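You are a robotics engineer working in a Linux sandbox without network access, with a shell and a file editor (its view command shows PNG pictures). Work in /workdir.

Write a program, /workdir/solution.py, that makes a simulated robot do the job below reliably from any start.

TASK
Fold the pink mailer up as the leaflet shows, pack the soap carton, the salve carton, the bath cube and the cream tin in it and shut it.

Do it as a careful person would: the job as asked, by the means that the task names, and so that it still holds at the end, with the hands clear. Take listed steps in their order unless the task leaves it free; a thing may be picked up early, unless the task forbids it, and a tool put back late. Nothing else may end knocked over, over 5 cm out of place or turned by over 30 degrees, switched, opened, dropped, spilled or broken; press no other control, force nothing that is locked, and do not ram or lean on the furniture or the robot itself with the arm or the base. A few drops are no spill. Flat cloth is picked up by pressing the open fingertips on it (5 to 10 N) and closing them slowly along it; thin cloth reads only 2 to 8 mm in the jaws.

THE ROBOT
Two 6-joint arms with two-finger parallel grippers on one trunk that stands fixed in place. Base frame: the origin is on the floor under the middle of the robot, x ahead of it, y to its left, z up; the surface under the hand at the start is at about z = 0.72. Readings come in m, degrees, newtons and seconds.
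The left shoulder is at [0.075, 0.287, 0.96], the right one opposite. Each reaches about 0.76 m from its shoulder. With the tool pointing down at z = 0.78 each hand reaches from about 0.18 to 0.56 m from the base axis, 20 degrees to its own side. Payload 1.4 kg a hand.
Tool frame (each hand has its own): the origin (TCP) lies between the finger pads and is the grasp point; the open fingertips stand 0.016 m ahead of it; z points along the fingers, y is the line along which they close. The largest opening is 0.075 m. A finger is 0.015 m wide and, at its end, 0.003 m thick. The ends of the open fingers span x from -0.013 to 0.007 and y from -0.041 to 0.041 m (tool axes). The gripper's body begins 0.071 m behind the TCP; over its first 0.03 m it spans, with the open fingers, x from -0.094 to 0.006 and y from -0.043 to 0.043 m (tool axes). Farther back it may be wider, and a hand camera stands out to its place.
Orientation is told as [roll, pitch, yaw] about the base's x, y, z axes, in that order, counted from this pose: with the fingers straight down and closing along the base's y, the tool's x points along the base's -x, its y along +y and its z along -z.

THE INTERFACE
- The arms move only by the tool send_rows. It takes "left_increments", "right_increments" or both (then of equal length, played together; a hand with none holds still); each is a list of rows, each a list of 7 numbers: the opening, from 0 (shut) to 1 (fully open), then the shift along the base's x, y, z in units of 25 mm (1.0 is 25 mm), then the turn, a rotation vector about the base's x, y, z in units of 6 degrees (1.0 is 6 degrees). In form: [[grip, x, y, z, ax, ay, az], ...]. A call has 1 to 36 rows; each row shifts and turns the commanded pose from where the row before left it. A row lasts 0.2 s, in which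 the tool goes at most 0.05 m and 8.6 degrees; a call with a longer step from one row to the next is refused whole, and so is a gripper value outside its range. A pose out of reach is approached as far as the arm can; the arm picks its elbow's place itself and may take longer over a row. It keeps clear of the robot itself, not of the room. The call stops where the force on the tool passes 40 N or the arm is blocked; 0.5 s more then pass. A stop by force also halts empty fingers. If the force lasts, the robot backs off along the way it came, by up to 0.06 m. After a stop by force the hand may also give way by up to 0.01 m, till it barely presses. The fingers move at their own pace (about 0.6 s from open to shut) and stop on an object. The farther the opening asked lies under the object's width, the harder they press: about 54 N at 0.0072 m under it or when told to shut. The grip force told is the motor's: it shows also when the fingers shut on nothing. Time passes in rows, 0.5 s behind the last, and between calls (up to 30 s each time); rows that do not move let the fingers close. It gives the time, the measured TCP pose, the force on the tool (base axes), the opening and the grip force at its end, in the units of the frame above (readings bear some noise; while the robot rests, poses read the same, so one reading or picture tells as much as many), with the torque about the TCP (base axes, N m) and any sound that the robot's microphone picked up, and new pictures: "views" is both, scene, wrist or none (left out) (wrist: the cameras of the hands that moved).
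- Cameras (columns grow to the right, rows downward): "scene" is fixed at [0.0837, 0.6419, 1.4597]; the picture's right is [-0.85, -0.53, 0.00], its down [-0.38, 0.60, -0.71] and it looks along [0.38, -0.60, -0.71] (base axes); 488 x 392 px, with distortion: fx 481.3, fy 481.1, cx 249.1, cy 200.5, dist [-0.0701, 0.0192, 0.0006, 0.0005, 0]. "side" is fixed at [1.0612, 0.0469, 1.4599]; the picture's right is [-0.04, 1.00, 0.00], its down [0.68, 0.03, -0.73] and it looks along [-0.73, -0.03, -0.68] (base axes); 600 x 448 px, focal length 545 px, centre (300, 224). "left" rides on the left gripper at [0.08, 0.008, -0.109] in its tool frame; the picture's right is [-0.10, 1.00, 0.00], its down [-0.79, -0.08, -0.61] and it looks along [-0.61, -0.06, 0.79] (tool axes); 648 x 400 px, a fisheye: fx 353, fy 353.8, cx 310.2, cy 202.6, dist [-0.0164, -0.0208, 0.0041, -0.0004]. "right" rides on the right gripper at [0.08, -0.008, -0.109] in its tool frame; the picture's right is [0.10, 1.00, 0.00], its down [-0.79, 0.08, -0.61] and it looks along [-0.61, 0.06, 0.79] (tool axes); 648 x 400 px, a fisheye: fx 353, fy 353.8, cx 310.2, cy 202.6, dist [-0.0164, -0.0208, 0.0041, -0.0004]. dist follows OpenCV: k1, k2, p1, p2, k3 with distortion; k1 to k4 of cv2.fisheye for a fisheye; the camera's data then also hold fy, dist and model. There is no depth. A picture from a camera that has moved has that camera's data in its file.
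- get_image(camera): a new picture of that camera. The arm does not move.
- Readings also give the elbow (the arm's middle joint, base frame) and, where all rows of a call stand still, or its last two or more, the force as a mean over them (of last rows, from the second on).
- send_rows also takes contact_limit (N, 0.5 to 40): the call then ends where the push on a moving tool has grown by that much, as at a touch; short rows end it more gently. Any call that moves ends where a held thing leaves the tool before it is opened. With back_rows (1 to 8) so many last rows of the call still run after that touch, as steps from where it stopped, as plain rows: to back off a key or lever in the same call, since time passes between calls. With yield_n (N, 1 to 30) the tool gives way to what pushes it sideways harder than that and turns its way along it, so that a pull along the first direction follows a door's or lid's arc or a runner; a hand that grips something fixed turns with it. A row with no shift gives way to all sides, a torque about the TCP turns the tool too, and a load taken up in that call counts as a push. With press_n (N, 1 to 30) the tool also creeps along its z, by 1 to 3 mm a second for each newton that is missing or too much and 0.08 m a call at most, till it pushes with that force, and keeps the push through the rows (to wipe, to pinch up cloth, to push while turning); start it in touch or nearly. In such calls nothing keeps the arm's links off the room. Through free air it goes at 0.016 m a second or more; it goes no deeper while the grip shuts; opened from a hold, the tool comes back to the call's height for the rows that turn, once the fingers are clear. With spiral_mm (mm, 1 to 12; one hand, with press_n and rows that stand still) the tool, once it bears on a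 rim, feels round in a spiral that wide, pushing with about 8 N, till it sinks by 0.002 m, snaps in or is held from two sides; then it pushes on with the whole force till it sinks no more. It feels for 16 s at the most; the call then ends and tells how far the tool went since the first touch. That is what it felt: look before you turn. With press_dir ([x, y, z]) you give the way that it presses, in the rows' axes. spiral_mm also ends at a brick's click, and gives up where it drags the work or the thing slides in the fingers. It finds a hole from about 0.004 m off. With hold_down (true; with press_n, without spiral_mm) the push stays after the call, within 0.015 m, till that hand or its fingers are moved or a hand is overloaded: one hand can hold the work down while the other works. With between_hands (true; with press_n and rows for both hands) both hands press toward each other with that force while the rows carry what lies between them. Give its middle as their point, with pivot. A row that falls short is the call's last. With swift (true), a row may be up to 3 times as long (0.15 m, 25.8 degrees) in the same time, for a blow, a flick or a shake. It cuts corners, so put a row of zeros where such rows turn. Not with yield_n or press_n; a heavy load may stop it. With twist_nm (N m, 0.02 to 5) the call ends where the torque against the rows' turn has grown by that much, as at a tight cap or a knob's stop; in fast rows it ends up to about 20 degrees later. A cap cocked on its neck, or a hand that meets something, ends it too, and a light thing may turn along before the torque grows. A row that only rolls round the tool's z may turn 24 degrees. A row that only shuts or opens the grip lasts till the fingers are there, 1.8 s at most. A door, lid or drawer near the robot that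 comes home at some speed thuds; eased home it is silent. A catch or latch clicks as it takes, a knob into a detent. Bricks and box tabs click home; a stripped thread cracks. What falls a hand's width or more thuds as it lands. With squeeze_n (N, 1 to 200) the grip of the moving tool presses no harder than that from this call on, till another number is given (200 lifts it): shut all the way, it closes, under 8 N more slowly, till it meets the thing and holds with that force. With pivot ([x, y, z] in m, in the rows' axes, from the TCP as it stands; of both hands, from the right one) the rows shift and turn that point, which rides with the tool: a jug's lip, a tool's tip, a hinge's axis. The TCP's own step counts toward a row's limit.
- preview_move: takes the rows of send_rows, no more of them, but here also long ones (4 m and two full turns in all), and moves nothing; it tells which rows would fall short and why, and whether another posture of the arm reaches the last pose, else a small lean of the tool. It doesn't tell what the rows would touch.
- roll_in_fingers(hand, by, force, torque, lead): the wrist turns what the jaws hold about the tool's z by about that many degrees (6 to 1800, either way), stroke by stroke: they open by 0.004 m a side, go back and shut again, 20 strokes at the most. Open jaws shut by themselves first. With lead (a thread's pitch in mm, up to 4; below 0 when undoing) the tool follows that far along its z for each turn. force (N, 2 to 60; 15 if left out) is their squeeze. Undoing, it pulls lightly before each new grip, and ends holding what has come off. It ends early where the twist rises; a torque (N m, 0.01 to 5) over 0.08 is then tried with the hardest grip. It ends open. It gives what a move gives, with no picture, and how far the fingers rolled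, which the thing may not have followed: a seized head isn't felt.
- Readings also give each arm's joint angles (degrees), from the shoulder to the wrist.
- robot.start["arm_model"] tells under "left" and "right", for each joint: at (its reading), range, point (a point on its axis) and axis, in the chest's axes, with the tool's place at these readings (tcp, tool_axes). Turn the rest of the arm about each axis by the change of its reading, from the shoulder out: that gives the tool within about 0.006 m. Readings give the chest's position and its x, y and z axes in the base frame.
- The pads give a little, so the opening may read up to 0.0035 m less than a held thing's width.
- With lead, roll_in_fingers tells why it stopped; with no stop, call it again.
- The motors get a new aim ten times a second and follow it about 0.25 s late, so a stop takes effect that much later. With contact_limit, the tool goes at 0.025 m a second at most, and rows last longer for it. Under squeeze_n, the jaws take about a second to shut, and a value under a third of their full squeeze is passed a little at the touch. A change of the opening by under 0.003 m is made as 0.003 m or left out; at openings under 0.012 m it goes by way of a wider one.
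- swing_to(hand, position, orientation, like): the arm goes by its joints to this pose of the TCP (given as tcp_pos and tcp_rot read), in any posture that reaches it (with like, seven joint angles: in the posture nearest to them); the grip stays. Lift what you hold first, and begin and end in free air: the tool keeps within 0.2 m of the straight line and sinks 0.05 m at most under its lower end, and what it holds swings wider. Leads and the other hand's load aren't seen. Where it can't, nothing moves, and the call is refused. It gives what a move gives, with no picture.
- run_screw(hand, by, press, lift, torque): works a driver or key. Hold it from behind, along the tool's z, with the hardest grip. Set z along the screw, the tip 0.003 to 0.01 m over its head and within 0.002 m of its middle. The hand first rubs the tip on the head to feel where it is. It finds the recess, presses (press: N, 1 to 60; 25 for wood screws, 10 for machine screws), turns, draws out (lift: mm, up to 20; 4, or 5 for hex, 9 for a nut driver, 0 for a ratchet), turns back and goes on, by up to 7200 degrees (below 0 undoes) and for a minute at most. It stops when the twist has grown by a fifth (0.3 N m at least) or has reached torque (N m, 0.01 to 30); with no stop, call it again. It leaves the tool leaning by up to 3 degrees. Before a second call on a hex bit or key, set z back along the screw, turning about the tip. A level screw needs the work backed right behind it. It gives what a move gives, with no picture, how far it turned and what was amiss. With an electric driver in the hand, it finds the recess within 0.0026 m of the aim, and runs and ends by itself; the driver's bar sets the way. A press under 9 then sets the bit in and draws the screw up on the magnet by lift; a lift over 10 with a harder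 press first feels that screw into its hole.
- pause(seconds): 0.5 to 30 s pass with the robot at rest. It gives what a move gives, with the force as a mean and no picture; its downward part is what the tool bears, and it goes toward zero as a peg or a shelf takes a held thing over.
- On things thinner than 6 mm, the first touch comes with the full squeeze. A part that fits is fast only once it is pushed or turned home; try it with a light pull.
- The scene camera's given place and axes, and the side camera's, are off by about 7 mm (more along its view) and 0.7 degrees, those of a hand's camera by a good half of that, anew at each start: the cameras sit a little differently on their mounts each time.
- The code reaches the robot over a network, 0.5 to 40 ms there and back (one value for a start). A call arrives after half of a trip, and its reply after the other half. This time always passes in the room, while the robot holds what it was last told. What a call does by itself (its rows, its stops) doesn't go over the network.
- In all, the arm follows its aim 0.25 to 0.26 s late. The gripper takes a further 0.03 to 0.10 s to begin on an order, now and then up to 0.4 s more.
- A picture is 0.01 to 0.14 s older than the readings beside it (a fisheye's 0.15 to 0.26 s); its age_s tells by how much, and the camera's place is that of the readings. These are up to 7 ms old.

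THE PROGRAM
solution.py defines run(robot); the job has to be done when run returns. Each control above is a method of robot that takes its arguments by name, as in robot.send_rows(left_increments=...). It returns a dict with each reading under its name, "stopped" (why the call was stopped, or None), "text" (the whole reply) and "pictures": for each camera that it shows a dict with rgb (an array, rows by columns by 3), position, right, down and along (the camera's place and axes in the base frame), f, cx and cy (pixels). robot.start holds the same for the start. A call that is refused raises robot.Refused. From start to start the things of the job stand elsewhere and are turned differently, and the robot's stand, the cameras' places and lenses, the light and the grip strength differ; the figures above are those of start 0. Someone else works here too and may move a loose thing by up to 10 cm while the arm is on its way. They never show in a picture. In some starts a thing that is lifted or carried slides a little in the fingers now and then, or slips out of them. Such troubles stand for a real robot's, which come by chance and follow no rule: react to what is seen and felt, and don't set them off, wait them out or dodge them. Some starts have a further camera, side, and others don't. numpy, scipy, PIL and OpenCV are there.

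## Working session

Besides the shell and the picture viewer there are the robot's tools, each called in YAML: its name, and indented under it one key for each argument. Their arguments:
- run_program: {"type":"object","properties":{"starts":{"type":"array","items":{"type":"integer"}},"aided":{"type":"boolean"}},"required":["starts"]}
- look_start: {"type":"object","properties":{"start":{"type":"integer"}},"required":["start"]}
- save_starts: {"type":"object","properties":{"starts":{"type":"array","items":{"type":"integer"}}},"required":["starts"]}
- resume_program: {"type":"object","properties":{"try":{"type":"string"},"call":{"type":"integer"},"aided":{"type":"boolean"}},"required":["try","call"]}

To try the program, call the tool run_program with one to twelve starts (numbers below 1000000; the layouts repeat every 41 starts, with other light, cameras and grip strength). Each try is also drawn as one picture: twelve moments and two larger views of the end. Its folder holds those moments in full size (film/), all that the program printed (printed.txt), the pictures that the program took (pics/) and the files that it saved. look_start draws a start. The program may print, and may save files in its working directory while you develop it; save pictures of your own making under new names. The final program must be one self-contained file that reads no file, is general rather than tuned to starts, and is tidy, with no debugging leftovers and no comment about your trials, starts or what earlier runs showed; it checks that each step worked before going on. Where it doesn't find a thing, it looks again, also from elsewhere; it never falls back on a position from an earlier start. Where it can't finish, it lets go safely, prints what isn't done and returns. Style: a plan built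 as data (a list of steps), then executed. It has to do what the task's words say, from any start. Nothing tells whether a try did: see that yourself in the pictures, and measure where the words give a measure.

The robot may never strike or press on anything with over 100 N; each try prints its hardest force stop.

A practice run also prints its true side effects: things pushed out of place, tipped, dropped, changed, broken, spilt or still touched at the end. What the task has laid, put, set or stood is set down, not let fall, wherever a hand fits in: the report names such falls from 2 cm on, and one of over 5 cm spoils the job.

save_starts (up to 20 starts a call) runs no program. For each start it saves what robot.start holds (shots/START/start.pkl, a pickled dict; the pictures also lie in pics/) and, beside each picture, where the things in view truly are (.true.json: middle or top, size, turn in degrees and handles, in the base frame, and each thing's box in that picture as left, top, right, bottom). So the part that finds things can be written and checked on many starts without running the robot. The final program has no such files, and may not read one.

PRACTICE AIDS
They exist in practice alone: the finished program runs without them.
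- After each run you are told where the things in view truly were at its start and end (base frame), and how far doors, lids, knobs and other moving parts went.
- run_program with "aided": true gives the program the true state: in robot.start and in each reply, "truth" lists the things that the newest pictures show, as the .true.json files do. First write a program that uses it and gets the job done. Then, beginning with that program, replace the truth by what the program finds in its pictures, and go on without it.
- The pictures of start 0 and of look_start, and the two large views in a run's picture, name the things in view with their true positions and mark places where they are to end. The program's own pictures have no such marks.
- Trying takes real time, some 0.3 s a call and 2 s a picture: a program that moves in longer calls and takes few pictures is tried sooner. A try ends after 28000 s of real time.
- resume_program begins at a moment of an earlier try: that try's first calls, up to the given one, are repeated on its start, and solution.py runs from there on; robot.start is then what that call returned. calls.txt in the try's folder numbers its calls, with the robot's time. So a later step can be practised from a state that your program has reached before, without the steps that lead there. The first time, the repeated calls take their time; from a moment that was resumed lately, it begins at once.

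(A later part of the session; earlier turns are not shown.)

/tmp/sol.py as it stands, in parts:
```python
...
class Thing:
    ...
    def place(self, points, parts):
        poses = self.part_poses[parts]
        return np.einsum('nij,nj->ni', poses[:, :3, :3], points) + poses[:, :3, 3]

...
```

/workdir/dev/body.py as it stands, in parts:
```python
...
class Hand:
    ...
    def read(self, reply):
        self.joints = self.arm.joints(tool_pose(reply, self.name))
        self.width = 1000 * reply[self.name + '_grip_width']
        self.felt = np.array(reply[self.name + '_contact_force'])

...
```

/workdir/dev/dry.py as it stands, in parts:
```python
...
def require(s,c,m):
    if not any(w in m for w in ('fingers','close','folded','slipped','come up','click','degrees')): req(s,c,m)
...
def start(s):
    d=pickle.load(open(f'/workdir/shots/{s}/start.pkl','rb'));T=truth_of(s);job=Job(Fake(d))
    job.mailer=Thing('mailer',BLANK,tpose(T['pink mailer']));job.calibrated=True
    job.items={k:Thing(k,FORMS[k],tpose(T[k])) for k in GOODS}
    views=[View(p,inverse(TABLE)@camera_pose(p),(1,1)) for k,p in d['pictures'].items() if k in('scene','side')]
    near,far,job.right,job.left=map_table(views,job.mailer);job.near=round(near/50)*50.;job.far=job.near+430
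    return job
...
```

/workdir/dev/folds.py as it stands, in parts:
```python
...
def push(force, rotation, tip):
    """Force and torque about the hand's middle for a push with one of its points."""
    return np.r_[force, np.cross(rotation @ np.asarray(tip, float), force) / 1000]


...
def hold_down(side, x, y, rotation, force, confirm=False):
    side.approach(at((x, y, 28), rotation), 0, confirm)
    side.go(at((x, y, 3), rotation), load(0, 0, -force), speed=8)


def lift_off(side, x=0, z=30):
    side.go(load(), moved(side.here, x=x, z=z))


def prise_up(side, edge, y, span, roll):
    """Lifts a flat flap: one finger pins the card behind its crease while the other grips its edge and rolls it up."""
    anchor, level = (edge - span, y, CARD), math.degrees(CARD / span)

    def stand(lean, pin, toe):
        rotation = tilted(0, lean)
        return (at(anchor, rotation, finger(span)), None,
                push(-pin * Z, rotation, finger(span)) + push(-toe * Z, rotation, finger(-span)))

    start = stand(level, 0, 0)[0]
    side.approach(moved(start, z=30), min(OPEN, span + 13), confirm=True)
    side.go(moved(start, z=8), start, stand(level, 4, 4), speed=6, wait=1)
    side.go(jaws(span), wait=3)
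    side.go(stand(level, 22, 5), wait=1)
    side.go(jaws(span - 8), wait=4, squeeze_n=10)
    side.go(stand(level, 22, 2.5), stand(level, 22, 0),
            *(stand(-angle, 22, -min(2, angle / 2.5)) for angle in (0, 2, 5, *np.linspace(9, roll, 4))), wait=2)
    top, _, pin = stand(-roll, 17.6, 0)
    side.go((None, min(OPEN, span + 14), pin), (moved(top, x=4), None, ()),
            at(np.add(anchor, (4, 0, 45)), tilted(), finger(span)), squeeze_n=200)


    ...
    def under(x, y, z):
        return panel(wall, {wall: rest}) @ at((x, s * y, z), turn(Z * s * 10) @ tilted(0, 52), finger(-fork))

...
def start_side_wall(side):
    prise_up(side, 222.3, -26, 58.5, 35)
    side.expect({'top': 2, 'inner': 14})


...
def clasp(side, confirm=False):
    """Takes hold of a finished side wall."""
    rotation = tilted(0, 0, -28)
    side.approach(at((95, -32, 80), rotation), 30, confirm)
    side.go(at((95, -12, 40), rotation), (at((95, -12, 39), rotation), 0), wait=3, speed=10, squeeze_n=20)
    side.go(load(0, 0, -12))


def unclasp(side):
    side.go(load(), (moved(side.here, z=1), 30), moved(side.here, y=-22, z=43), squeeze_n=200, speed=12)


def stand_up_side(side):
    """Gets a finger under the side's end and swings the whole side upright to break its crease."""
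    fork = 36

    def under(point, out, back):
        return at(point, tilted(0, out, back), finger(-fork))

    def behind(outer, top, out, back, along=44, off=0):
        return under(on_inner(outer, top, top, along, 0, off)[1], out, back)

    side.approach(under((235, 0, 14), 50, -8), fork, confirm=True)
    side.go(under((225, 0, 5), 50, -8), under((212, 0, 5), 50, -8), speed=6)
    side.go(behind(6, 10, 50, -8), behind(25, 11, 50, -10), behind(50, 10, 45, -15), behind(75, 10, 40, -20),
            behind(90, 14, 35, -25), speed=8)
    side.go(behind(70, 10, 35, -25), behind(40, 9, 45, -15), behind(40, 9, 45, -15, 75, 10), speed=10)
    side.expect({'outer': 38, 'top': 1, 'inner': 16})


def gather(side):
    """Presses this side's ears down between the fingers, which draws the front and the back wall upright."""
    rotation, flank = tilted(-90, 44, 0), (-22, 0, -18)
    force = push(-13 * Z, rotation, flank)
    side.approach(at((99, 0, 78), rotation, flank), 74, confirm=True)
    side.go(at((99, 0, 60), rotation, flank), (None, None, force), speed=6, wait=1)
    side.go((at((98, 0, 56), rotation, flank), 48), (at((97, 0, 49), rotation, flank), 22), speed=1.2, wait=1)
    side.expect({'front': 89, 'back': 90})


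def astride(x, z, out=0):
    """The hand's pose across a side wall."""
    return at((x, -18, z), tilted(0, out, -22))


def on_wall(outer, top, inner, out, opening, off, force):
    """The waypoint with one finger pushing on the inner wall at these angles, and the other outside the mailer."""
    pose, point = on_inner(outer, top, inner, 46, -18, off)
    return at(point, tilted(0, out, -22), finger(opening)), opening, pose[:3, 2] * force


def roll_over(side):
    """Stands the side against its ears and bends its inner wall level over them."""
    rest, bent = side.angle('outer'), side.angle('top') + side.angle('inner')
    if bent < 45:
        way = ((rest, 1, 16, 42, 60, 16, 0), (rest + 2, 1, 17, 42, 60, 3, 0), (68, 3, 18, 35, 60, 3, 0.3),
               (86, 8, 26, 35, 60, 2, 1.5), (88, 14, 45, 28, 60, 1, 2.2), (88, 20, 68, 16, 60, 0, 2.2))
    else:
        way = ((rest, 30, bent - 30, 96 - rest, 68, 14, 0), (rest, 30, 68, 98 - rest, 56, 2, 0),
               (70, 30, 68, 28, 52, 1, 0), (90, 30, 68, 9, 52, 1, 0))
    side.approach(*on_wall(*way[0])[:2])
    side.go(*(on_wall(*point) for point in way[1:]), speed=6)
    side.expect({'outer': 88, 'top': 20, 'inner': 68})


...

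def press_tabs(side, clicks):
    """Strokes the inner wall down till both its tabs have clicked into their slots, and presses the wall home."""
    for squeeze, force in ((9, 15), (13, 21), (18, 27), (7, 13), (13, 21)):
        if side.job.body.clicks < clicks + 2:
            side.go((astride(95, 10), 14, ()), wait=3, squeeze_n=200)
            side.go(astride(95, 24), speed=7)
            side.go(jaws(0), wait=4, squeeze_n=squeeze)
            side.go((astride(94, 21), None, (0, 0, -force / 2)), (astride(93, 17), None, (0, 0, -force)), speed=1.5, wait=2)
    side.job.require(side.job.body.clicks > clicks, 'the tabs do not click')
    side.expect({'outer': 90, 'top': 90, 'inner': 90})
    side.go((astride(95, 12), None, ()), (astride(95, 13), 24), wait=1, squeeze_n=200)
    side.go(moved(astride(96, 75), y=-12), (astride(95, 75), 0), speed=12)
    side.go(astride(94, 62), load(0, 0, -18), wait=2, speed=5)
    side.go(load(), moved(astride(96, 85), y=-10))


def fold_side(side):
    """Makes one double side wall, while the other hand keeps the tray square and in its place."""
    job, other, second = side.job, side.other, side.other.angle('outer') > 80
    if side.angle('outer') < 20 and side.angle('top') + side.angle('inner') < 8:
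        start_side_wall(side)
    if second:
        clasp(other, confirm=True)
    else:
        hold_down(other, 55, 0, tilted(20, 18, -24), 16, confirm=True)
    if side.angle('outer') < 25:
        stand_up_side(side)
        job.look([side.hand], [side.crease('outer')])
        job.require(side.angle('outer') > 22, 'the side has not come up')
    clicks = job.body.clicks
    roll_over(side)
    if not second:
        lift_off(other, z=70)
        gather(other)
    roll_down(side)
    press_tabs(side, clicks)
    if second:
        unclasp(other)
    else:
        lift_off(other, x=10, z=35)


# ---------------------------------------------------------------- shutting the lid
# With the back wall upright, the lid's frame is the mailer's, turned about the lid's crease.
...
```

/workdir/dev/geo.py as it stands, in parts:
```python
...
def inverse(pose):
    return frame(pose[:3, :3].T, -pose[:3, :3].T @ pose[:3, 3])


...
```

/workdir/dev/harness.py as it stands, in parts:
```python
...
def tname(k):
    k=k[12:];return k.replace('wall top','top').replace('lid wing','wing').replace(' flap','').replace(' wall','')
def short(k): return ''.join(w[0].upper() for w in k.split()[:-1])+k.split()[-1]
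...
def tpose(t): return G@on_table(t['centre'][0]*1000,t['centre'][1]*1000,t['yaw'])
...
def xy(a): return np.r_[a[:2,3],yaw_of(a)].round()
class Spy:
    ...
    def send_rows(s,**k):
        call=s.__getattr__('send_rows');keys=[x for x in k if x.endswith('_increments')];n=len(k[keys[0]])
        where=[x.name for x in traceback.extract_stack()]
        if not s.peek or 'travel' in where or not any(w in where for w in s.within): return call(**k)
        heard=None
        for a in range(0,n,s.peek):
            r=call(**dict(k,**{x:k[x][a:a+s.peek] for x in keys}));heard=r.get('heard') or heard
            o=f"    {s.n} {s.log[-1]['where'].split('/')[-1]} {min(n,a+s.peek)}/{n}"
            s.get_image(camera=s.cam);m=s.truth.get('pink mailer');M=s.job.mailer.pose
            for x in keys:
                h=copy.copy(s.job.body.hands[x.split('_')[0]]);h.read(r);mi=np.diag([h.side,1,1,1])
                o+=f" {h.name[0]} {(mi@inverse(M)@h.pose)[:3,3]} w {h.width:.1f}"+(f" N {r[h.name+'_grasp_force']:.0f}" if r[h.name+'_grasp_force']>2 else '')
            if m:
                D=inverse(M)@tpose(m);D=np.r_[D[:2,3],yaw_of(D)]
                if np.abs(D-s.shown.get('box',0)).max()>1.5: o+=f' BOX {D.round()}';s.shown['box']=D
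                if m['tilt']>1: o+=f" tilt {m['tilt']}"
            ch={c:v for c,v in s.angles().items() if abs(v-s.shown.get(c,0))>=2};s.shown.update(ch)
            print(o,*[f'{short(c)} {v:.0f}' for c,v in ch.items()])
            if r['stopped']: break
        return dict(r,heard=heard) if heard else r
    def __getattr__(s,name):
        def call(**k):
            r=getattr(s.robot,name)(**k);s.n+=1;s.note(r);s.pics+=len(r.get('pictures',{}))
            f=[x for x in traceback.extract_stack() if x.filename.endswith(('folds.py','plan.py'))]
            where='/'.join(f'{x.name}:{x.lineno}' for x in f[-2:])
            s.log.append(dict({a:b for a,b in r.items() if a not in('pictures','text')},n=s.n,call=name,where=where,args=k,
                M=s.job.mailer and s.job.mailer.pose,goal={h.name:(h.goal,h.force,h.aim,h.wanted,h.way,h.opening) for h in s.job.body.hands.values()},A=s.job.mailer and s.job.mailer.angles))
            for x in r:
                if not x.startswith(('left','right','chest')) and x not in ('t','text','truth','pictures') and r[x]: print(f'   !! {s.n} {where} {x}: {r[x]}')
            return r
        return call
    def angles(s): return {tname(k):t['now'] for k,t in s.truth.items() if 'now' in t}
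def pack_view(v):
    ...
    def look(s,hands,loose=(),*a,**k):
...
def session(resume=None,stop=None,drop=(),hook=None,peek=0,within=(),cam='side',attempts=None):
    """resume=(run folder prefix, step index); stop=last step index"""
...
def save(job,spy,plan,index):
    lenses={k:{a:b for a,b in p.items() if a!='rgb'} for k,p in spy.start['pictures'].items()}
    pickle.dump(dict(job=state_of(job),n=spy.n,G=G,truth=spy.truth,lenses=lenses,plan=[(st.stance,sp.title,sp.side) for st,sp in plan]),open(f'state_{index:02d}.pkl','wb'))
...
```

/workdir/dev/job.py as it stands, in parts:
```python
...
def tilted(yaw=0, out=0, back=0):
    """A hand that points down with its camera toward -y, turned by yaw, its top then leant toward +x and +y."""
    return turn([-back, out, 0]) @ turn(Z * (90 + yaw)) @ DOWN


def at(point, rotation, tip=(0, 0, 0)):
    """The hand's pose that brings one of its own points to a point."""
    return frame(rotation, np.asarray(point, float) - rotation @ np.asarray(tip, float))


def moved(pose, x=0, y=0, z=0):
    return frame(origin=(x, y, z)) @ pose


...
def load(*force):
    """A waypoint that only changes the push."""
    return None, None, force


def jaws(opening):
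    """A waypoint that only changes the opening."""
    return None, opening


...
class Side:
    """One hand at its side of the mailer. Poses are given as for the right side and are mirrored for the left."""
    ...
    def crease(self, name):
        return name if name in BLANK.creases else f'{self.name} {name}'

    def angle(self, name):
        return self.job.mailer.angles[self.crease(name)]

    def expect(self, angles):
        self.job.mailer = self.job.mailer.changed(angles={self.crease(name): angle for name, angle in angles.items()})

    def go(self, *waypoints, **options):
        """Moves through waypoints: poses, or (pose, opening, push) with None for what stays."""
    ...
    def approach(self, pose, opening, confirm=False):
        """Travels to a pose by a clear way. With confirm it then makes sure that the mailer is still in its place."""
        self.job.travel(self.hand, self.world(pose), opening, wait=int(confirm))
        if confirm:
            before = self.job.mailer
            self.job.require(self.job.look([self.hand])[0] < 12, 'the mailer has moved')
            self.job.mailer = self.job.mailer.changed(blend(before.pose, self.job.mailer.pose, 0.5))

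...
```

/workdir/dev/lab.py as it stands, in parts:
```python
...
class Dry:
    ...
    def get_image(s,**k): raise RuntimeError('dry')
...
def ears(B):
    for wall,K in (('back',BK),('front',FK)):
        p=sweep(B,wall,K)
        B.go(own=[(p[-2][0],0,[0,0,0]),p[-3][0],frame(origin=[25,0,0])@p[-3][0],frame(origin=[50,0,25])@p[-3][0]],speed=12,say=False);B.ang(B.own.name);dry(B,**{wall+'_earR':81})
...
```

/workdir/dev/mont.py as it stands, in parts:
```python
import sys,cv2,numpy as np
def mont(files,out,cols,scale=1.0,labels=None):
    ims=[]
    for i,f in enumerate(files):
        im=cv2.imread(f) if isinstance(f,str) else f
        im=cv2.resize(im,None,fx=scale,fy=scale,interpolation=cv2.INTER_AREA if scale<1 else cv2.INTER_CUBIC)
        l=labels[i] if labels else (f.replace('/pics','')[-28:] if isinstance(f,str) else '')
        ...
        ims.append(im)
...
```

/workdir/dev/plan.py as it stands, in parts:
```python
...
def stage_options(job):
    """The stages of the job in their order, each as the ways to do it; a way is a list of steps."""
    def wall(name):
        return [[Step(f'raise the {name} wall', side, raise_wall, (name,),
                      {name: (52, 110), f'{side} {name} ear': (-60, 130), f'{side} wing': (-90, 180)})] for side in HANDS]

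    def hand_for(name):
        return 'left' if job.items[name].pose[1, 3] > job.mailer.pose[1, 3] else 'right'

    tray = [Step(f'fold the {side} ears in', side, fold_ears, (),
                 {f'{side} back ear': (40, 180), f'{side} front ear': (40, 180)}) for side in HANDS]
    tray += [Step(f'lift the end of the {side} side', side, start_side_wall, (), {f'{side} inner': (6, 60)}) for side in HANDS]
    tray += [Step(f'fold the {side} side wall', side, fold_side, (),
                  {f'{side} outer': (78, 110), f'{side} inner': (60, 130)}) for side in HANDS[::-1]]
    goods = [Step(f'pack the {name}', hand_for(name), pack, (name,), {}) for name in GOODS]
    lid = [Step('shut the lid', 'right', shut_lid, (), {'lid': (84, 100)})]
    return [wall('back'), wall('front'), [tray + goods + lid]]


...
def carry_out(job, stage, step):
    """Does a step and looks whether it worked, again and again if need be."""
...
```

```bash
cd /workdir/dev; python3 - <<'E'
s=open('folds.py').read()
a=s.index('def roll_over(side):');b=s.index('def press_tabs(side')
s=s[:a]+'''def lean_in(side):
    """Brings the side nearly upright, so that it has passed the lid's wing."""
    rest, bent = side.angle('outer'), side.angle('top') + side.angle('inner')
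    if bent < 45:
        way = (rest, 1, 16, 42, 60, 16, 0), (rest + 2, 1, 17, 42, 60, 3, 0), (74, 4, 20, 35, 60, 2, 0.6)
    else:
        way = (rest, 30, bent - 30, 96 - rest, 68, 14, 0), (rest, 30, 68, 98 - rest, 56, 2, 0), (76, 30, 68, 22, 52, 1, 0)
    side.approach(*on_wall(*way[0])[:2])
    side.go(*(on_wall(*point) for point in way[1:]), speed=6)


def roll_in(side):
    """Rolls the side over its ears, down into the tray, and squeezes its two walls together."""
    if side.angle('top') + side.angle('inner') < 45:
        way = (86, 8, 26, 35, 60, 2, 1.5), (89, 20, 40, 28, 60, 1, 2.2), (89, 40, 48, 16, 56, 0, 2.2)
    else:
        way = (90, 30, 68, 9, 52, 1, 0),
    side.expect({'outer': 50, 'top': 30, 'inner': 72})
    side.go(*(on_wall(*point) for point in way), on_wall(89, 60, 55, 8, 54, 0, 2), (astride(92, 16), 44, (1.5, 0, -2)),
            (astride(89, 10), 36, (1.5, 0, -2)), speed=6, wait=1)
    side.go((astride(92, 10), 18, (0, 0, -1)), (astride(95, 10.5, 3), 0, ()), wait=3, speed=1.5, squeeze_n=200)
    for _ in range(3):
        if side.hand.width > 11.5:
            side.go(*(astride(95, 10, out) for out in (8, -4, 8, 0)), wait=1, speed=3)
    side.job.require(6 < side.hand.width < 11.5, 'the side wall does not close')


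'''+s[b:]
a=s.index('def fold_side(side):');b=s.index('# ---------------------------------------------------------------- shutting')
s=s[:a]+'''def fold_side(side):
    """Makes one double side wall, while the other hand keeps the tray square and in its place."""
    job, other, second = side.job, side.other, side.other.angle('outer') > 80
    if side.angle('outer') < 20 and side.angle('top') + side.angle('inner') < 8:
        start_side_wall(side)
    if second:
        clasp(other, confirm=True)
    if side.angle('outer') < 25:
        stand_up_side(side)
        job.look([side.hand], [side.crease('outer')])
        job.require(side.angle('outer') > 22, 'the side has not come up')
    clicks = job.body.clicks
    if not second:
        bear_on_ears(other)
    lean_in(side)
    if not second:
        gather(other)
    roll_in(side)
    press_tabs(side, clicks)
    if second:
        unclasp(other)
    else:
        lift_off(other, x=10, z=35)


'''+s[b:]
s=s.replace('''    side.go(under((225, 0, 5), 50, -8), under''','''    if side.other.angle('outer') < 80:
        hold_down(side.other, 55, 0, tilted(20, 15, -24), 10)
    side.go(under((225, 0, 5), 50, -8), under''').replace('''    side.expect({'outer': 38, 'top': 1, 'inner': 16})
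''','''    side.expect({'outer': 38, 'top': 1, 'inner': 16})
    if side.other.angle('outer') < 80:
        lift_off(side.other, z=70)
''')
a=s.index('def gather(side):');b=s.index('def astride(')
s=s[:a]+'''FLANK, SLOPE = (-22, 0, -18), tilted(-90, 44, 0)


def bear_on_ears(side):
    """Holds the mailer down with the flanks of the open fingers on this side's ears."""
    side.approach(at((99, 0, 78), SLOPE, FLANK), 74, confirm=True)
    side.go(at((99, 0, 60), SLOPE, FLANK), (None, None, push(-13 * Z, SLOPE, FLANK)), speed=6, wait=1)


def gather(side):
    """Presses the ears down between the fingers, which draws the front and the back wall upright."""
    side.go((at((98, 0, 56), SLOPE, FLANK), 48), (at((97, 0, 49), SLOPE, FLANK), 22), speed=1.2, wait=1)
    side.expect({'front': 89, 'back': 90})


'''+s[b:]
open('folds.py','w').write(s)
s=open('harness.py').read()
s=s.replace("s.get_image(camera=s.cam);m=","[s.get_image(camera=c) for c in s.cam.split()];m=")
open('harness.py','w').write(s)
E
cat > ../solution.py <<'E'
import sys; sys.path.insert(0,'/workdir/dev')
from harness import *
import folds
def hook(job,plan,spy):
    side=Side(job,'right');other=side.other
    stand_up_side(side);job.look([side.hand], [side.crease('outer')]);bear_on_ears(other);lean_in(side);gather(other)
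    spy.peek=6;roll_in(side);spy.peek=36
    for squeeze,force,out in ((12,20,0),(12,20,-7),(20,28,-7)):
        if job.body.clicks: break
        side.go((astride(95, 10), 14, ()), wait=3, squeeze_n=200)
        side.go(astride(95, 22,out), speed=7)
        spy.peek=0;side.go(jaws(0), wait=4, squeeze_n=squeeze);spy.peek=36
        side.go((astride(94, 19,out), None, (0, 0, -force / 2)), (astride(93, 16,out), None, (0, 0, -force)), speed=1.5, wait=2)
    print(spy.angles())
run=session(resume=('088_start3',6),hook=hook,peek=36,within=('lean_in','roll_in','gather','hook'),attempts=1,cam='scene side left')
E
sed -i "s/if not s.peek or 'travel' in where or not any(w in where for w in s.within)/if not s.peek or 'travel' in where or not any(w in where[-7:] for w in s.within)/" harness.py; sed -i "s/within=('lean_in','roll_in','gather','hook')/within=('lean_in','roll_in','gather','go')/" ../solution.py; sed -i "s/^    stand_up_side(side);job.look(\[side.hand\], \[side.crease('outer')\]);bear_on_ears(other);/    spy.peek=0;stand_up_side(side);job.look([side.hand], [side.crease('outer')]);bear_on_ears(other);spy.peek=36;/" ../solution.py; python3 -c "import harness"
```

```text
(no output)
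```

resume_program:
  try: "088_start3"
  call: 337
  aided: true

```text
start 3: the program ran to its end; ended at 742 s after 94 calls; force stops 0; side effects: parcel right side is still touched; parcel right inner is still touched; parcel left front ear is still touched; parcel left back ear is still touched; picture: runs/092_start3/film.png
truly, at the start (base frame, m): pink mailer middle [0.449, 0.122, 0.721], turned -95.0 degrees; soap carton middle [0.391, 0.396, 0.73], turned -108.0 degrees; pink mailer inside top [0.453, 0.121, 0.723], turned -95.0 degrees; salve carton middle [0.347, -0.232, 0.73], turned -91.0 degrees; bath cube middle [0.456, 0.406, 0.731], turned -93.0 degrees; cream tin middle [0.476, -0.248, 0.729], turned -112.0 degrees; pink mailer right front ear middle [0.356, 0.011, 0.721], turned to -0.0 degrees (shut 90.0, open 0.0); pink mailer right inner wall middle [0.431, -0.069, 0.721], turned to 0.0 degrees (shut 90.0, open 0.0); pink mailer right wall top middle [0.434, -0.037, 0.721], turned to 0.0 degrees (shut 90.0, open 0.0); pink mailer right outer wall middle [0.437, -0.005, 0.721], turned to -0.0 degrees (shut 90.0, open 0.0); pink mailer right back ear middle [0.519, -0.004, 0.721], turned to 0.0 degrees (shut 90.0, open 0.0); pink mailer front wall middle [0.367, 0.13, 0.721], turned to 0.0 degrees (shut 90.0, open 0.0); pink mailer back wall middle [0.532, 0.114, 0.721], turned to -0.0 degrees (shut 90.0, open 0.0); pink mailer right lid wing middle [0.603, -0.002, 0.721], turned to 0.0 degrees (shut 90.0, open 0.0); pink mailer left front ear middle [0.379, 0.248, 0.721], turned to -0.0 degrees (shut 90.0, open 0.0); pink mailer lid middle [0.613, 0.106, 0.721], turned to -0.0 degrees (shut 90.0, open 0.0)
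truly, at the end (base frame, m): pink mailer middle [0.42, -0.007, 0.721], turned -93.0 degrees; soap carton middle [0.353, 0.423, 0.73], turned -108.0 degrees; pink mailer inside top [0.424, -0.007, 0.723], turned -93.0 degrees; salve carton middle [0.352, -0.366, 0.73], turned -121.0 degrees; bath cube middle [0.456, 0.406, 0.731], turned -93.0 degrees; cream tin middle [0.512, -0.354, 0.729], turned -110.0 degrees; pink mailer right front ear middle [0.383, -0.1, 0.75], turned to 90.0 degrees (shut 90.0, open 0.0); pink mailer right outer wall middle [0.414, -0.105, 0.751], turned to 90.5 degrees (shut 90.0, open 0.0); pink mailer right inner wall middle [0.414, -0.099, 0.754], turned to 119.6 degrees (shut 90.0, open 0.0); pink mailer right wall top middle [0.414, -0.102, 0.781], turned to 59.9 degrees (shut 90.0, open 0.0); pink mailer left back ear middle [0.455, 0.088, 0.748], turned to 84.3 degrees (shut 90.0, open 0.0); pink mailer left front ear middle [0.394, 0.091, 0.75], turned to 87.6 degrees (shut 90.0, open 0.0); pink mailer right back ear middle [0.444, -0.104, 0.748], turned to 90.0 degrees (shut 90.0, open 0.0); pink mailer left outer wall middle [0.427, 0.12, 0.722], turned to 0.9 degrees (shut 90.0, open 0.0); pink mailer left lid wing middle [0.478, 0.098, 0.833], turned to 0.1 degrees (shut 90.0, open 0.0); pink mailer back wall middle [0.473, -0.01, 0.751], turned to 91.5 degrees (shut 90.0, open 0.0)
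truly, parts that move: pink mailer right front ear turns from 90 (shut) to 0 (open) degrees: -0 at the start, -0 to 90 on the way, 90 at the end; pink mailer right inner wall turns from 90 (shut) to 0 (open) degrees: 0 at the start, 0 to 140.1 on the way, 119.6 at the end; pink mailer right wall top turns from 90 (shut) to 0 (open) degrees: 0 at the start, -0.4 to 60 on the way, 59.9 at the end; pink mailer right outer wall turns from 90 (shut) to 0 (open) degrees: -0 at the start, -0 to 90.6 on the way, 90.5 at the end; pink mailer right back ear turns from 90 (shut) to 0 (open) degrees: 0 at the start, 0 to 90 on the way, 90 at the end; pink mailer front wall turns from 90 (shut) to 0 (open) degrees: 0 at the start, 0 to 88.2 on the way, 88 at the end; pink mailer back wall turns from 90 (shut) to 0 (open) degrees: -0 at the start, -0 to 91.5 on the way, 91.5 at the end; pink mailer right lid wing turns from 90 (shut) to 0 (open) degrees: 0 at the start, -4.7 to 0 on the way, -3.4 at the end
{'right front ear': 90.0, 'right inner': 119.6, 'right top': 59.9, 'right outer': 90.5, 'right back ear': 90.0, 'front': 88.0, 'back': 91.5, 'right wing': -3.4, 'left front ear': 87.6, 'lid': -0.1, 'tuck': 0.0, 'left top': -0.5, 'left outer': 0.9, 'left inner': 13.3, 'left back ear': 84.3, 'left wing': 0.1}
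end [6] call 431 t 742 real 228 cpu 4 pics 63
```

```bash
cd /workdir; cat $(ls -d runs/* | tail -1)/out.txt | cut -c1-300
```

```text
  341 look r at [424.  -4. -91.] moved [ 1.  -0.3  0. ] ERR [ 0.4 -0.2  0. ] | RFear 85~90 Rinner 14~13 RBear 80~88 front 76~77 back 69~69 LFear 82~86 Linner 13~13 LBear 79~88
  350 look r at [424.  -5. -91.] moved [ 0.5 -1.1 -0. ] ERR [-0.7 -1.1 -0. ] Router 41(41)
  354 look l at [425.  -3. -91.] moved [1.7 1.3 0.1] ERR [1.1 0.2 0.1]
    357 lean_in:201 14/14 r [134.7 -18.7  94.1] w 59.9 RFear 86 Rinner 19 Rtop 4 Router 76 RBear 83 front 81 back 66 LFear 82 Linner 13 LBear 79
    361 gather:178 11/11 l [73.4  0.9 47.6] w 21.6 RFear 88 Rwing -3
    365 roll_in:211 6/27 r [106.8 -19.3  85.7] w 59.9 Rinner 31 Rtop 10 Router 84 RBear 89
    369 roll_in:211 12/27 r [ 86.4 -20.1  68.6] w 59.9 Rinner 60 Rtop 14 Router 88
    373 roll_in:211 18/27 r [ 80.2 -20.8  43.7] w 53.8 Rinner 102 front 88
    377 roll_in:211 24/27 r [ 91.5 -22.3  11.9] w 44.2 Rinner 140 Rtop 12 Router 90
    381 roll_in:211 27/27 r [ 89.4 -22.2   5.8] w 35.8
    385 roll_in:213 6/9 r [ 98.9 -23.    5.2] w 8.7 N 49 BOX [ 2. -0. -1.] Rinner 124 Rtop 55
    389 roll_in:213 9/9 r [ 98.9 -22.7   5.6] w 8.7 N 48
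    393  4/4 r [ 95.6 -23.3   7.7] w 13.7 Rinner 120 LBear 81
    397  2/2 r [ 95.5 -22.5  18.4] w 13.7 tilt 2 LFear 85 Louter 2 LBear 83
    402  8/8 r [ 98.7 -29.1   3.1] w 9.2 N 10 Rtop 60
    406  8/8 r [ 99.9 -25.5   4.7] w 13.4
    410  2/2 r [ 96.4 -24.9  16.8] w 14.0 tilt 2 Rtop 55
    415  8/8 r [ 98.5 -30.5   3.7] w 12.6 N 11 BOX [ 1. -2. -2.] Rtop 60
    419  8/8 r [ 96.1 -25.6   5.6] w 14.3 Rtop 55
    423  2/2 r [ 95.2 -25.1  18.5] w 14.3 tilt 2 LFear 88 LBear 85
    428  10/10 r [ 99.3 -32.9   3.8] w 11.2 N 21 Rtop 60 back 92
{'right front ear': 90.0, 'right inner': 119.6, 'right top': 59.9, 'right outer': 90.5, 'right back ear': 90.0, 'front': 88.0, 'back': 91.5, 'right wing': -3.4, 'left front ear': 87.6, 'lid': -0.1, 'tuck': 0.0, 'left top': -0.5, 'left outer': 0.9, 'left inner': 13.3, 'left back ear': 84.3, 'left win
end [6] call 431 t 742 real 228 cpu 4 pics 63
```

```bash
cd /workdir; python3 - <<'E'
import cv2,glob,sys
sys.path.insert(0,'dev')
from mont import mont
fs=sorted(glob.glob('runs/092_start3/pics/*_left.png'));f2=sorted(glob.glob('runs/092_start3/pics/*_scene.png'))
mont([fs[-1],f2[-1]],'/tmp/m.png',2,1.4)
E
```

```text
(no output)
```

View /tmp/m.png

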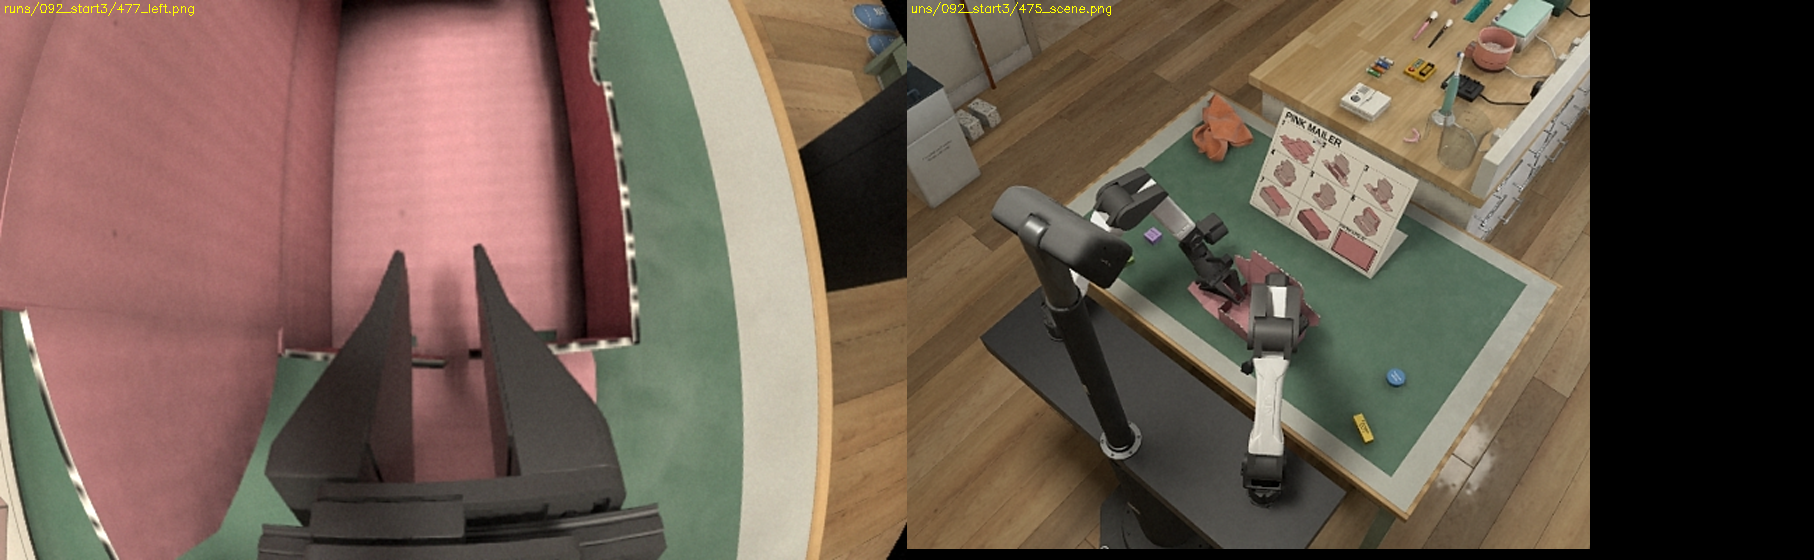

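```bash
cd /workdir/dev; cat > ../solution.py <<'E'
import sys; sys.path.insert(0,'/workdir/dev')
from harness import *
def hook(job,plan,spy):
    side=Side(job,'right');other=side.other
    spy.peek=0;stand_up_side(side);job.look([side.hand], [side.crease('outer')]);bear_on_ears(other);lean_in(side);gather(other);roll_in(side)
    def show(tag):
        spy.get_image(camera='scene');spy.get_image(camera='side');spy.get_image(camera='left');spy.get_image(camera='right');A=spy.angles()
        print(spy.n,tag,*[f'{short(k)} {A[k]}'+('' if spy.n-spy.fresh['pink mailer '+n]<4 else '?') for k,n in (('right top','right wall top'),('right inner','right inner wall'),('right outer','right outer wall'),('front','front wall'),('back','back wall'))],'w',round(side.hand.width,1),round(job.body.reply['right_grasp_force']),(side.mirror@inverse(job.mailer.pose)@side.hand.pose)[:3,3])
    show('shut')
    for squeeze,force,op in ((12,20,26),(18,26,26),(12,20,31),(18,26,31),(18,26,38)):
        if job.body.clicks: break
        side.go((astride(95, 10), 14, ()), wait=3, squeeze_n=200)
        other.go(jaws(op),wait=2)
        side.go(astride(95, 22), speed=7)
        side.go(jaws(0), wait=4, squeeze_n=squeeze)
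        side.go((astride(94, 19), None, (0, 0, -force / 2)), (astride(93, 16), None, (0, 0, -force)), speed=1.5, wait=2);show((squeeze,force,op))
run=session(resume=('088_start3',6),hook=hook,attempts=1)
E
```

```text
(no output)
```

resume_program:
  try: "088_start3"
  call: 337
  aided: true

```text
start 3: the program ran to its end; ended at 734 s after 41 calls; force stops 1, the hardest at 40 N; side effects: parcel front is still touched; parcel right side is still touched; parcel right inner is still touched; picture: runs/093_start3/film.png
truly, at the start (base frame, m): pink mailer middle [0.449, 0.122, 0.721], turned -95.0 degrees; soap carton middle [0.391, 0.396, 0.73], turned -108.0 degrees; pink mailer inside top [0.453, 0.121, 0.723], turned -95.0 degrees; salve carton middle [0.347, -0.232, 0.73], turned -91.0 degrees; bath cube middle [0.456, 0.406, 0.731], turned -93.0 degrees; cream tin middle [0.476, -0.248, 0.729], turned -112.0 degrees; pink mailer right front ear middle [0.356, 0.011, 0.721], turned to -0.0 degrees (shut 90.0, open 0.0); pink mailer right inner wall middle [0.431, -0.069, 0.721], turned to 0.0 degrees (shut 90.0, open 0.0); pink mailer right wall top middle [0.434, -0.037, 0.721], turned to 0.0 degrees (shut 90.0, open 0.0); pink mailer right outer wall middle [0.437, -0.005, 0.721], turned to -0.0 degrees (shut 90.0, open 0.0); pink mailer right back ear middle [0.519, -0.004, 0.721], turned to 0.0 degrees (shut 90.0, open 0.0); pink mailer front wall middle [0.367, 0.13, 0.721], turned to 0.0 degrees (shut 90.0, open 0.0); pink mailer back wall middle [0.532, 0.114, 0.721], turned to -0.0 degrees (shut 90.0, open 0.0); pink mailer right lid wing middle [0.603, -0.002, 0.721], turned to 0.0 degrees (shut 90.0, open 0.0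); pink mailer left front ear middle [0.379, 0.248, 0.721], turned to -0.0 degrees (shut 90.0, open 0.0); pink mailer lid middle [0.613, 0.106, 0.721], turned to -0.0 degrees (shut 90.0, open 0.0)
truly, at the end (base frame, m): pink mailer middle [0.394, -0.022, 0.758], turned -91.0 degrees; soap carton middle [0.353, 0.423, 0.73], turned -108.0 degrees; pink mailer inside top [0.398, -0.022, 0.758], turned -91.0 degrees; salve carton middle [0.352, -0.366, 0.73], turned -121.0 degrees; bath cube middle [0.456, 0.406, 0.731], turned -93.0 degrees; cream tin middle [0.512, -0.354, 0.729], turned -110.0 degrees; pink mailer right front ear middle [0.364, -0.109, 0.808], turned to 89.3 degrees (shut 90.0, open 0.0); pink mailer right outer wall middle [0.396, -0.114, 0.804], turned to 89.0 degrees (shut 90.0, open 0.0); pink mailer right inner wall middle [0.397, -0.098, 0.809], turned to 115.1 degrees (shut 90.0, open 0.0); pink mailer right wall top middle [0.4, -0.106, 0.835], turned to 44.1 degrees (shut 90.0, open 0.0); pink mailer left lid wing middle [0.475, 0.102, 0.837], turned to -1.5 degrees (shut 90.0, open 0.0); pink mailer right back ear middle [0.429, -0.111, 0.8], turned to 89.3 degrees (shut 90.0, open 0.0); pink mailer front wall middle [0.342, -0.014, 0.792], turned to 84.7 degrees (shut 90.0, open 0.0); pink mailer tuck flap middle [0.491, 0.009, 0.931], turned to -0.0 degrees (shut 90.0, open 0.0); pink mailer lid middle [0.473, -0.005, 0.857], turned to -0.9 degrees (shut 90.0, open 0.0); pink mailer back wall middle [0.454, -0.019, 0.779], turned to 84.8 degrees (shut 90.0, open 0.0)
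truly, parts that move: pink mailer right front ear turns from 90 (shut) to 0 (open) degrees: -0 at the start, -0 to 90 on the way, 89.3 at the end; pink mailer right inner wall turns from 90 (shut) to 0 (open) degrees: 0 at the start, 0 to 139.8 on the way, 115.1 at the end; pink mailer right wall top turns from 90 (shut) to 0 (open) degrees: 0 at the start, -0.4 to 59.3 on the way, 44.1 at the end; pink mailer right outer wall turns from 90 (shut) to 0 (open) degrees: -0 at the start, -0 to 90.5 on the way, 89 at the end; pink mailer right back ear turns from 90 (shut) to 0 (open) degrees: 0 at the start, 0 to 90 on the way, 89.3 at the end; pink mailer front wall turns from 90 (shut) to 0 (open) degrees: 0 at the start, 0 to 87.4 on the way, 84.7 at the end; pink mailer back wall turns from 90 (shut) to 0 (open) degrees: -0 at the start, -0 to 88.8 on the way, 84.8 at the end; pink mailer right lid wing turns from 90 (shut) to 0 (open) degrees: 0 at the start, -2.8 to 0 on the way, -2.8 at the end
364 shut Rtop 56.5 Rinner 122.9 Router 90.5 front 87.3? back 64.6? w 8.7 50 [ 97.9 -22.1   6.7]
373 (12, 20, 26) Rtop 59.3 Rinner 120.2 Router 90.4 front 85.8 back 64.6? w 8.4 29 [ 98.2 -26.6  11.3]
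STOPPED a move was stopped: stopped in row 4 (right hand): the force on the tool passed its limit at 40 N (the readings are from after the stop); the commanded pose is now the measured one
end [6] call 378 t 734 real 170 cpu 4 pics 17
```

```bash
cd /workdir; cat $(ls -d runs/* | tail -1)/out.txt | cut -c1-300 | tail -n +4
```

```text
364 shut Rtop 56.5 Rinner 122.9 Router 90.5 front 87.3? back 64.6? w 8.7 50 [ 97.9 -22.1   6.7]
373 (12, 20, 26) Rtop 59.3 Rinner 120.2 Router 90.4 front 85.8 back 64.6? w 8.4 29 [ 98.2 -26.6  11.3]
   !! 374  stopped: stopped in row 4 (right hand): the force on the tool passed its limit at 40 N (the readings are from after the stop); the commanded pose is now the measured one
   !! 374  stops so far: 1, the hardest at 40 N
   !! 374  stopped in row 4 (right hand): the force on the tool passed its limit at 40 N (the readings are from after the stop); the commanded pose is now the measured one
STOPPED a move was stopped: stopped in row 4 (right hand): the force on the tool passed its limit at 40 N (the readings are from after the stop); the commanded pose is now the measured one
   !! 375  stops so far: 1, the hardest at 40 N
   !! 376  stops so far: 1, the hardest at 40 N
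   !! 377  stops so far: 1, the hardest at 40 N
   !! 378  stops so far: 1, the hardest at 40 N
end [6] call 378 t 734 real 170 cpu 4 pics 17
```

```bash
cd /workdir/dev; grep "^\[" ../runs/088_start3/out.txt; python3 - <<'E'
s=open('folds.py').read()
s=s.replace('''    side.approach(moved(start, z=30), min(OPEN, span + 13), confirm=True)
    side.go(moved(start, z=8), start, stand(level, 4, 4), speed=6, wait=1)
    side.go(jaws(span), wait=3)''','''    out = max(0, 5.5 - (OPEN - span) / 2)
    side.approach(moved(start, x=out, z=30), OPEN, confirm=True)
    side.go(moved(start, x=out, z=8), (moved(start, x=out), None, stand(level, 4, 4)[2]), speed=6, wait=1)
    side.go((start, span), wait=3)''').replace("side.go((None, min(OPEN, span + 14), pin), (moved(top, x=4), None, ()),\n            at(np.add(anchor, (4, 0, 45))","side.go((None, OPEN, pin), (moved(top, x=4 + out), None, ()),\n            at(np.add(anchor, (4 + out, 0, 45))")
s=s.replace('''    prise_up(side, 222.3, -26, 58.5, 35)
    side.expect({'top': 2, 'inner': 14})''','''    prise_up(side, 222.3, -28, 68, 35)
    side.expect({'top': 14, 'inner': 1})''')
s=s.replace("side.expect({'outer': 38, 'top': 1, 'inner': 16})","side.expect({'outer': 40, 'top': 16, 'inner': 1})")
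s=s.replace("way = (rest, 1, 16, 42, 60, 16, 0), (rest + 2, 1, 17, 42, 60, 3, 0), (74, 4, 20, 35, 60, 2, 0.6)","way = (rest, 16, 1, 42, 60, 16, 0), (rest + 2, 17, 1, 42, 60, 3, 0), (74, 20, 4, 35, 60, 2, 0.6)")
s=s.replace("way = (86, 8, 26, 35, 60, 2, 1.5), (89, 20, 40, 28, 60, 1, 2.2), (89, 40, 48, 16, 56, 0, 2.2)","way = (86, 26, 8, 35, 60, 2, 1.5), (89, 50, 10, 28, 60, 1, 2), (89, 76, 12, 16, 56, 0, 2.2)")
s=s.replace("on_wall(89, 60, 55, 8, 54, 0, 2), (astride(92, 16), 44, (1.5, 0, -2)),","on_wall(89, 95, 22, 8, 54, 0, 2.5), (astride(90, 18), 46, (1.5, 0, -2.5)),")
s=s.replace('''            (astride(89, 10), 36, (1.5, 0, -2)), speed=6, wait=1)
    side.go((astride(92, 10), 18, (0, 0, -1)), (astride(95, 10.5, 3), 0, ()), wait=3, speed=1.5, squeeze_n=200)''','''            (astride(84, 10), 42, (1.5, 0, -2.5)), speed=6, wait=1)
    side.go((astride(90, 12, 11), 19, (0, 0, -1)), (astride(95, 11, 3), 0, ()), wait=3, speed=1.5, squeeze_n=200)''')
open('folds.py','w').write(s)
s=open('plan.py').read()
s=s.replace("{f'{side} inner': (6, 60)}","{f'{side} top': (6, 60)}")
open('plan.py','w').write(s)
s=open('harness.py').read()
s=s.replace("    def angles(s):","""    def show(s,tag,side,names,cams='scene side left right'):
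        [s.get_image(camera=c) for c in cams.split() if c in s.start['pictures']];job=s.job;F={tname(k):s.n-v for k,v in s.fresh.items()};A=s.angles()
        m=s.truth['pink mailer'];D=inverse(job.mailer.pose)@tpose(m)
        print('   ',s.n,tag,*[f'{short(k)} {A[k]}'+('' if F[k]<len(cams.split()) else '?') for k in map(side.crease,names)],'w',round(side.hand.width,1),round(job.body.reply[side.name+'_grasp_force']),(side.mirror@inverse(job.mailer.pose)@side.hand.pose)[:3,3],'box',xy(D),m['tilt'])
    def angles(s):""")
open('harness.py','w').write(s)
E
cat > ../solution.py <<'E'
import sys; sys.path.insert(0,'/workdir/dev')
from harness import *
def hook(job,plan,spy):
    side=Side(job,'right');other=side.other
    show=lambda tag:spy.show(tag,side,('top','inner','outer','front','back'))
    for i in (4,5):
        carry_out(job,*plan[i]);print({k:v for k,v in spy.angles().items() if k.split()[-1] in('top','inner')})
    save(job,spy,plan,6)
    stand_up_side(side);job.look([side.hand], [side.crease('outer')]);show('stood');bear_on_ears(other);lean_in(side);gather(other);show('gathered')
    spy.peek=9;roll_in(side);spy.peek=0
    show('shut')
    for squeeze,force in ((8,14),(12,18),(8,14)):
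        if job.body.clicks: break
        side.go(load(),(astride(95, 10), 13), wait=2, squeeze_n=200);show('eased')
        side.go(astride(95, 20), speed=7)
        side.go(jaws(0), wait=4, squeeze_n=squeeze)
        side.go((astride(94, 17), None, (0, 0, -force / 2)), (astride(93, 14), None, (0, 0, -force)), speed=1.5, wait=2);show((squeeze,force))
run=session(resume=('088_start3',4),hook=hook,attempts=1,within=('roll_in',),cam='scene left')
E
```

```text
[0] call 59 t 127 real 169: raise the back wall (left)
[1] call 131 t 270 real 385: raise the front wall (left)
[2] call 193 t 396 real 631: fold the left ears in (left)
[3] call 289 t 561 real 908: fold the right ears in (right)
[4] call 307 t 606 real 997: lift the end of the left side (left)
[5] call 322 t 635 real 1048: lift the end of the right side (right)
[6] call 337 t 665 real 1095: fold the right side wall (right)
```

resume_program:
  try: "088_start3"
  call: 307
  aided: true

```text
start 3: the program ran to its end; ended at 638 s after 21 calls; force stops 0; side effects: none; picture: runs/094_start3/film.png
truly, at the start (base frame, m): pink mailer middle [0.449, 0.122, 0.721], turned -95.0 degrees; soap carton middle [0.391, 0.396, 0.73], turned -108.0 degrees; pink mailer inside top [0.453, 0.121, 0.723], turned -95.0 degrees; salve carton middle [0.347, -0.232, 0.73], turned -91.0 degrees; bath cube middle [0.456, 0.406, 0.731], turned -93.0 degrees; cream tin middle [0.476, -0.248, 0.729], turned -112.0 degrees; pink mailer right front ear middle [0.356, 0.011, 0.721], turned to -0.0 degrees (shut 90.0, open 0.0); pink mailer right inner wall middle [0.431, -0.069, 0.721], turned to 0.0 degrees (shut 90.0, open 0.0); pink mailer right wall top middle [0.434, -0.037, 0.721], turned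 to 0.0 degrees (shut 90.0, open 0.0); pink mailer right outer wall middle [0.437, -0.005, 0.721], turned to -0.0 degrees (shut 90.0, open 0.0); pink mailer right back ear middle [0.519, -0.004, 0.721], turned to 0.0 degrees (shut 90.0, open 0.0); pink mailer front wall middle [0.367, 0.13, 0.721], turned to 0.0 degrees (shut 90.0, open 0.0); pink mailer back wall middle [0.532, 0.114, 0.721], turned to -0.0 degrees (shut 90.0, open 0.0); pink mailer right lid wing middle [0.603, -0.002, 0.721], turned to 0.0 degrees (shut 90.0, open 0.0); pink mailer left front ear middle [0.379, 0.248, 0.721], turned to -0.0 degrees (shut 90.0, open 0.0); pink mailer lid middle [0.613, 0.106, 0.721], turned to -0.0 degrees (shut 90.0, open 0.0)
truly, at the end (base frame, m): pink mailer middle [0.41, -0.013, 0.722], turned -96.0 degrees; soap carton middle [0.353, 0.423, 0.73], turned -108.0 degrees; pink mailer inside top [0.414, -0.013, 0.723], turned -96.0 degrees; salve carton middle [0.352, -0.366, 0.73], turned -121.0 degrees; bath cube middle [0.456, 0.406, 0.731], turned -93.0 degrees; cream tin middle [0.512, -0.354, 0.729], turned -110.0 degrees; pink mailer left lid wing middle [0.519, 0.085, 0.823], turned to 0.1 degrees (shut 90.0, open 0.0); pink mailer right lid wing middle [0.497, -0.13, 0.823], turned to 0.0 degrees (shut 90.0, open 0.0); pink mailer left inner wall middle [0.429, 0.178, 0.725], turned to 6.2 degrees (shut 90.0, open 0.0); pink mailer left back ear middle [0.463, 0.082, 0.756], turned to 79.3 degrees (shut 90.0, open 0.0); pink mailer left wall top middle [0.426, 0.147, 0.722], turned to 0.1 degrees (shut 90.0, open 0.0); pink mailer left front ear middle [0.385, 0.088, 0.752], turned to 82.5 degrees (shut 90.0, open 0.0); pink mailer right inner wall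 middle [0.391, -0.203, 0.722], turned to -0.0 degrees (shut 90.0, open 0.0); pink mailer left outer wall middle [0.422, 0.114, 0.722], turned to -0.0 degrees (shut 90.0, open 0.0); pink mailer right back ear middle [0.444, -0.115, 0.756], turned to 79.8 degrees (shut 90.0, open 0.0); pink mailer right wall top middle [0.394, -0.172, 0.722], turned to 0.3 degrees (shut 90.0, open 0.0)
truly, parts that move: pink mailer right front ear turns from 90 (shut) to 0 (open) degrees: -0 at the start, -1.2 to 164.4 on the way, 84.7 at the end; pink mailer right inner wall turns from 90 (shut) to 0 (open) degrees: 0 at the start, 0 to 0 on the way, -0 at the end; pink mailer right wall top turns from 90 (shut) to 0 (open) degrees: 0 at the start, 0 to 0.3 on the way, 0.3 at the end; pink mailer right outer wall turns from 90 (shut) to 0 (open) degrees: -0 at the start, -0 to 0.1 on the way, -0 at the end; pink mailer right back ear turns from 90 (shut) to 0 (open) degrees: 0 at the start, -1.2 to 155.4 on the way, 79.8 at the end; pink mailer front wall turns from 90 (shut) to 0 (open) degrees: 0 at the start, 0 to 139.7 on the way, 82 at the end; pink mailer back wall turns from 90 (shut) to 0 (open) degrees: -0 at the start, -0 to 137.5 on the way, 67.4 at the end; pink mailer right lid wing turns from 90 (shut) to 0 (open) degrees: 0 at the start, 0 to 0 on the way, 0 at the end
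lift the end of the left side: the left top is at 5 degrees
STOPPED could not lift the end of the left side
end [4] call 328 t 638 real 66 cpu 4 pics 11
```

```bash
cd /workdir; cat $(ls -d runs/* | tail -1)/out.txt | cut -c1-220
```

```text
  311 look l at [425.  -6. -91.] moved [ 1.8  0.  -0.1] ERR [0.4 0.  0.1] | RFear 85~90 RBear 80~88 front 76~77 back 69~70 LFear 82~86 LBear 79~88
  322 look lr at [411.  -9. -95.] moved [-12.5  -3.2  -4.4] ERR [-1.1  0.7  0.8] Ltop 5(0) | front 82~83 Linner 6~1
lift the end of the left side: the left top is at 5 degrees
  328 look lr at [411. -10. -95.] moved [-0.1 -0.7 -0. ] ERR [-1.2  0.   0.8] Ltop 5(0)
STOPPED could not lift the end of the left side
end [4] call 328 t 638 real 66 cpu 4 pics 11
```

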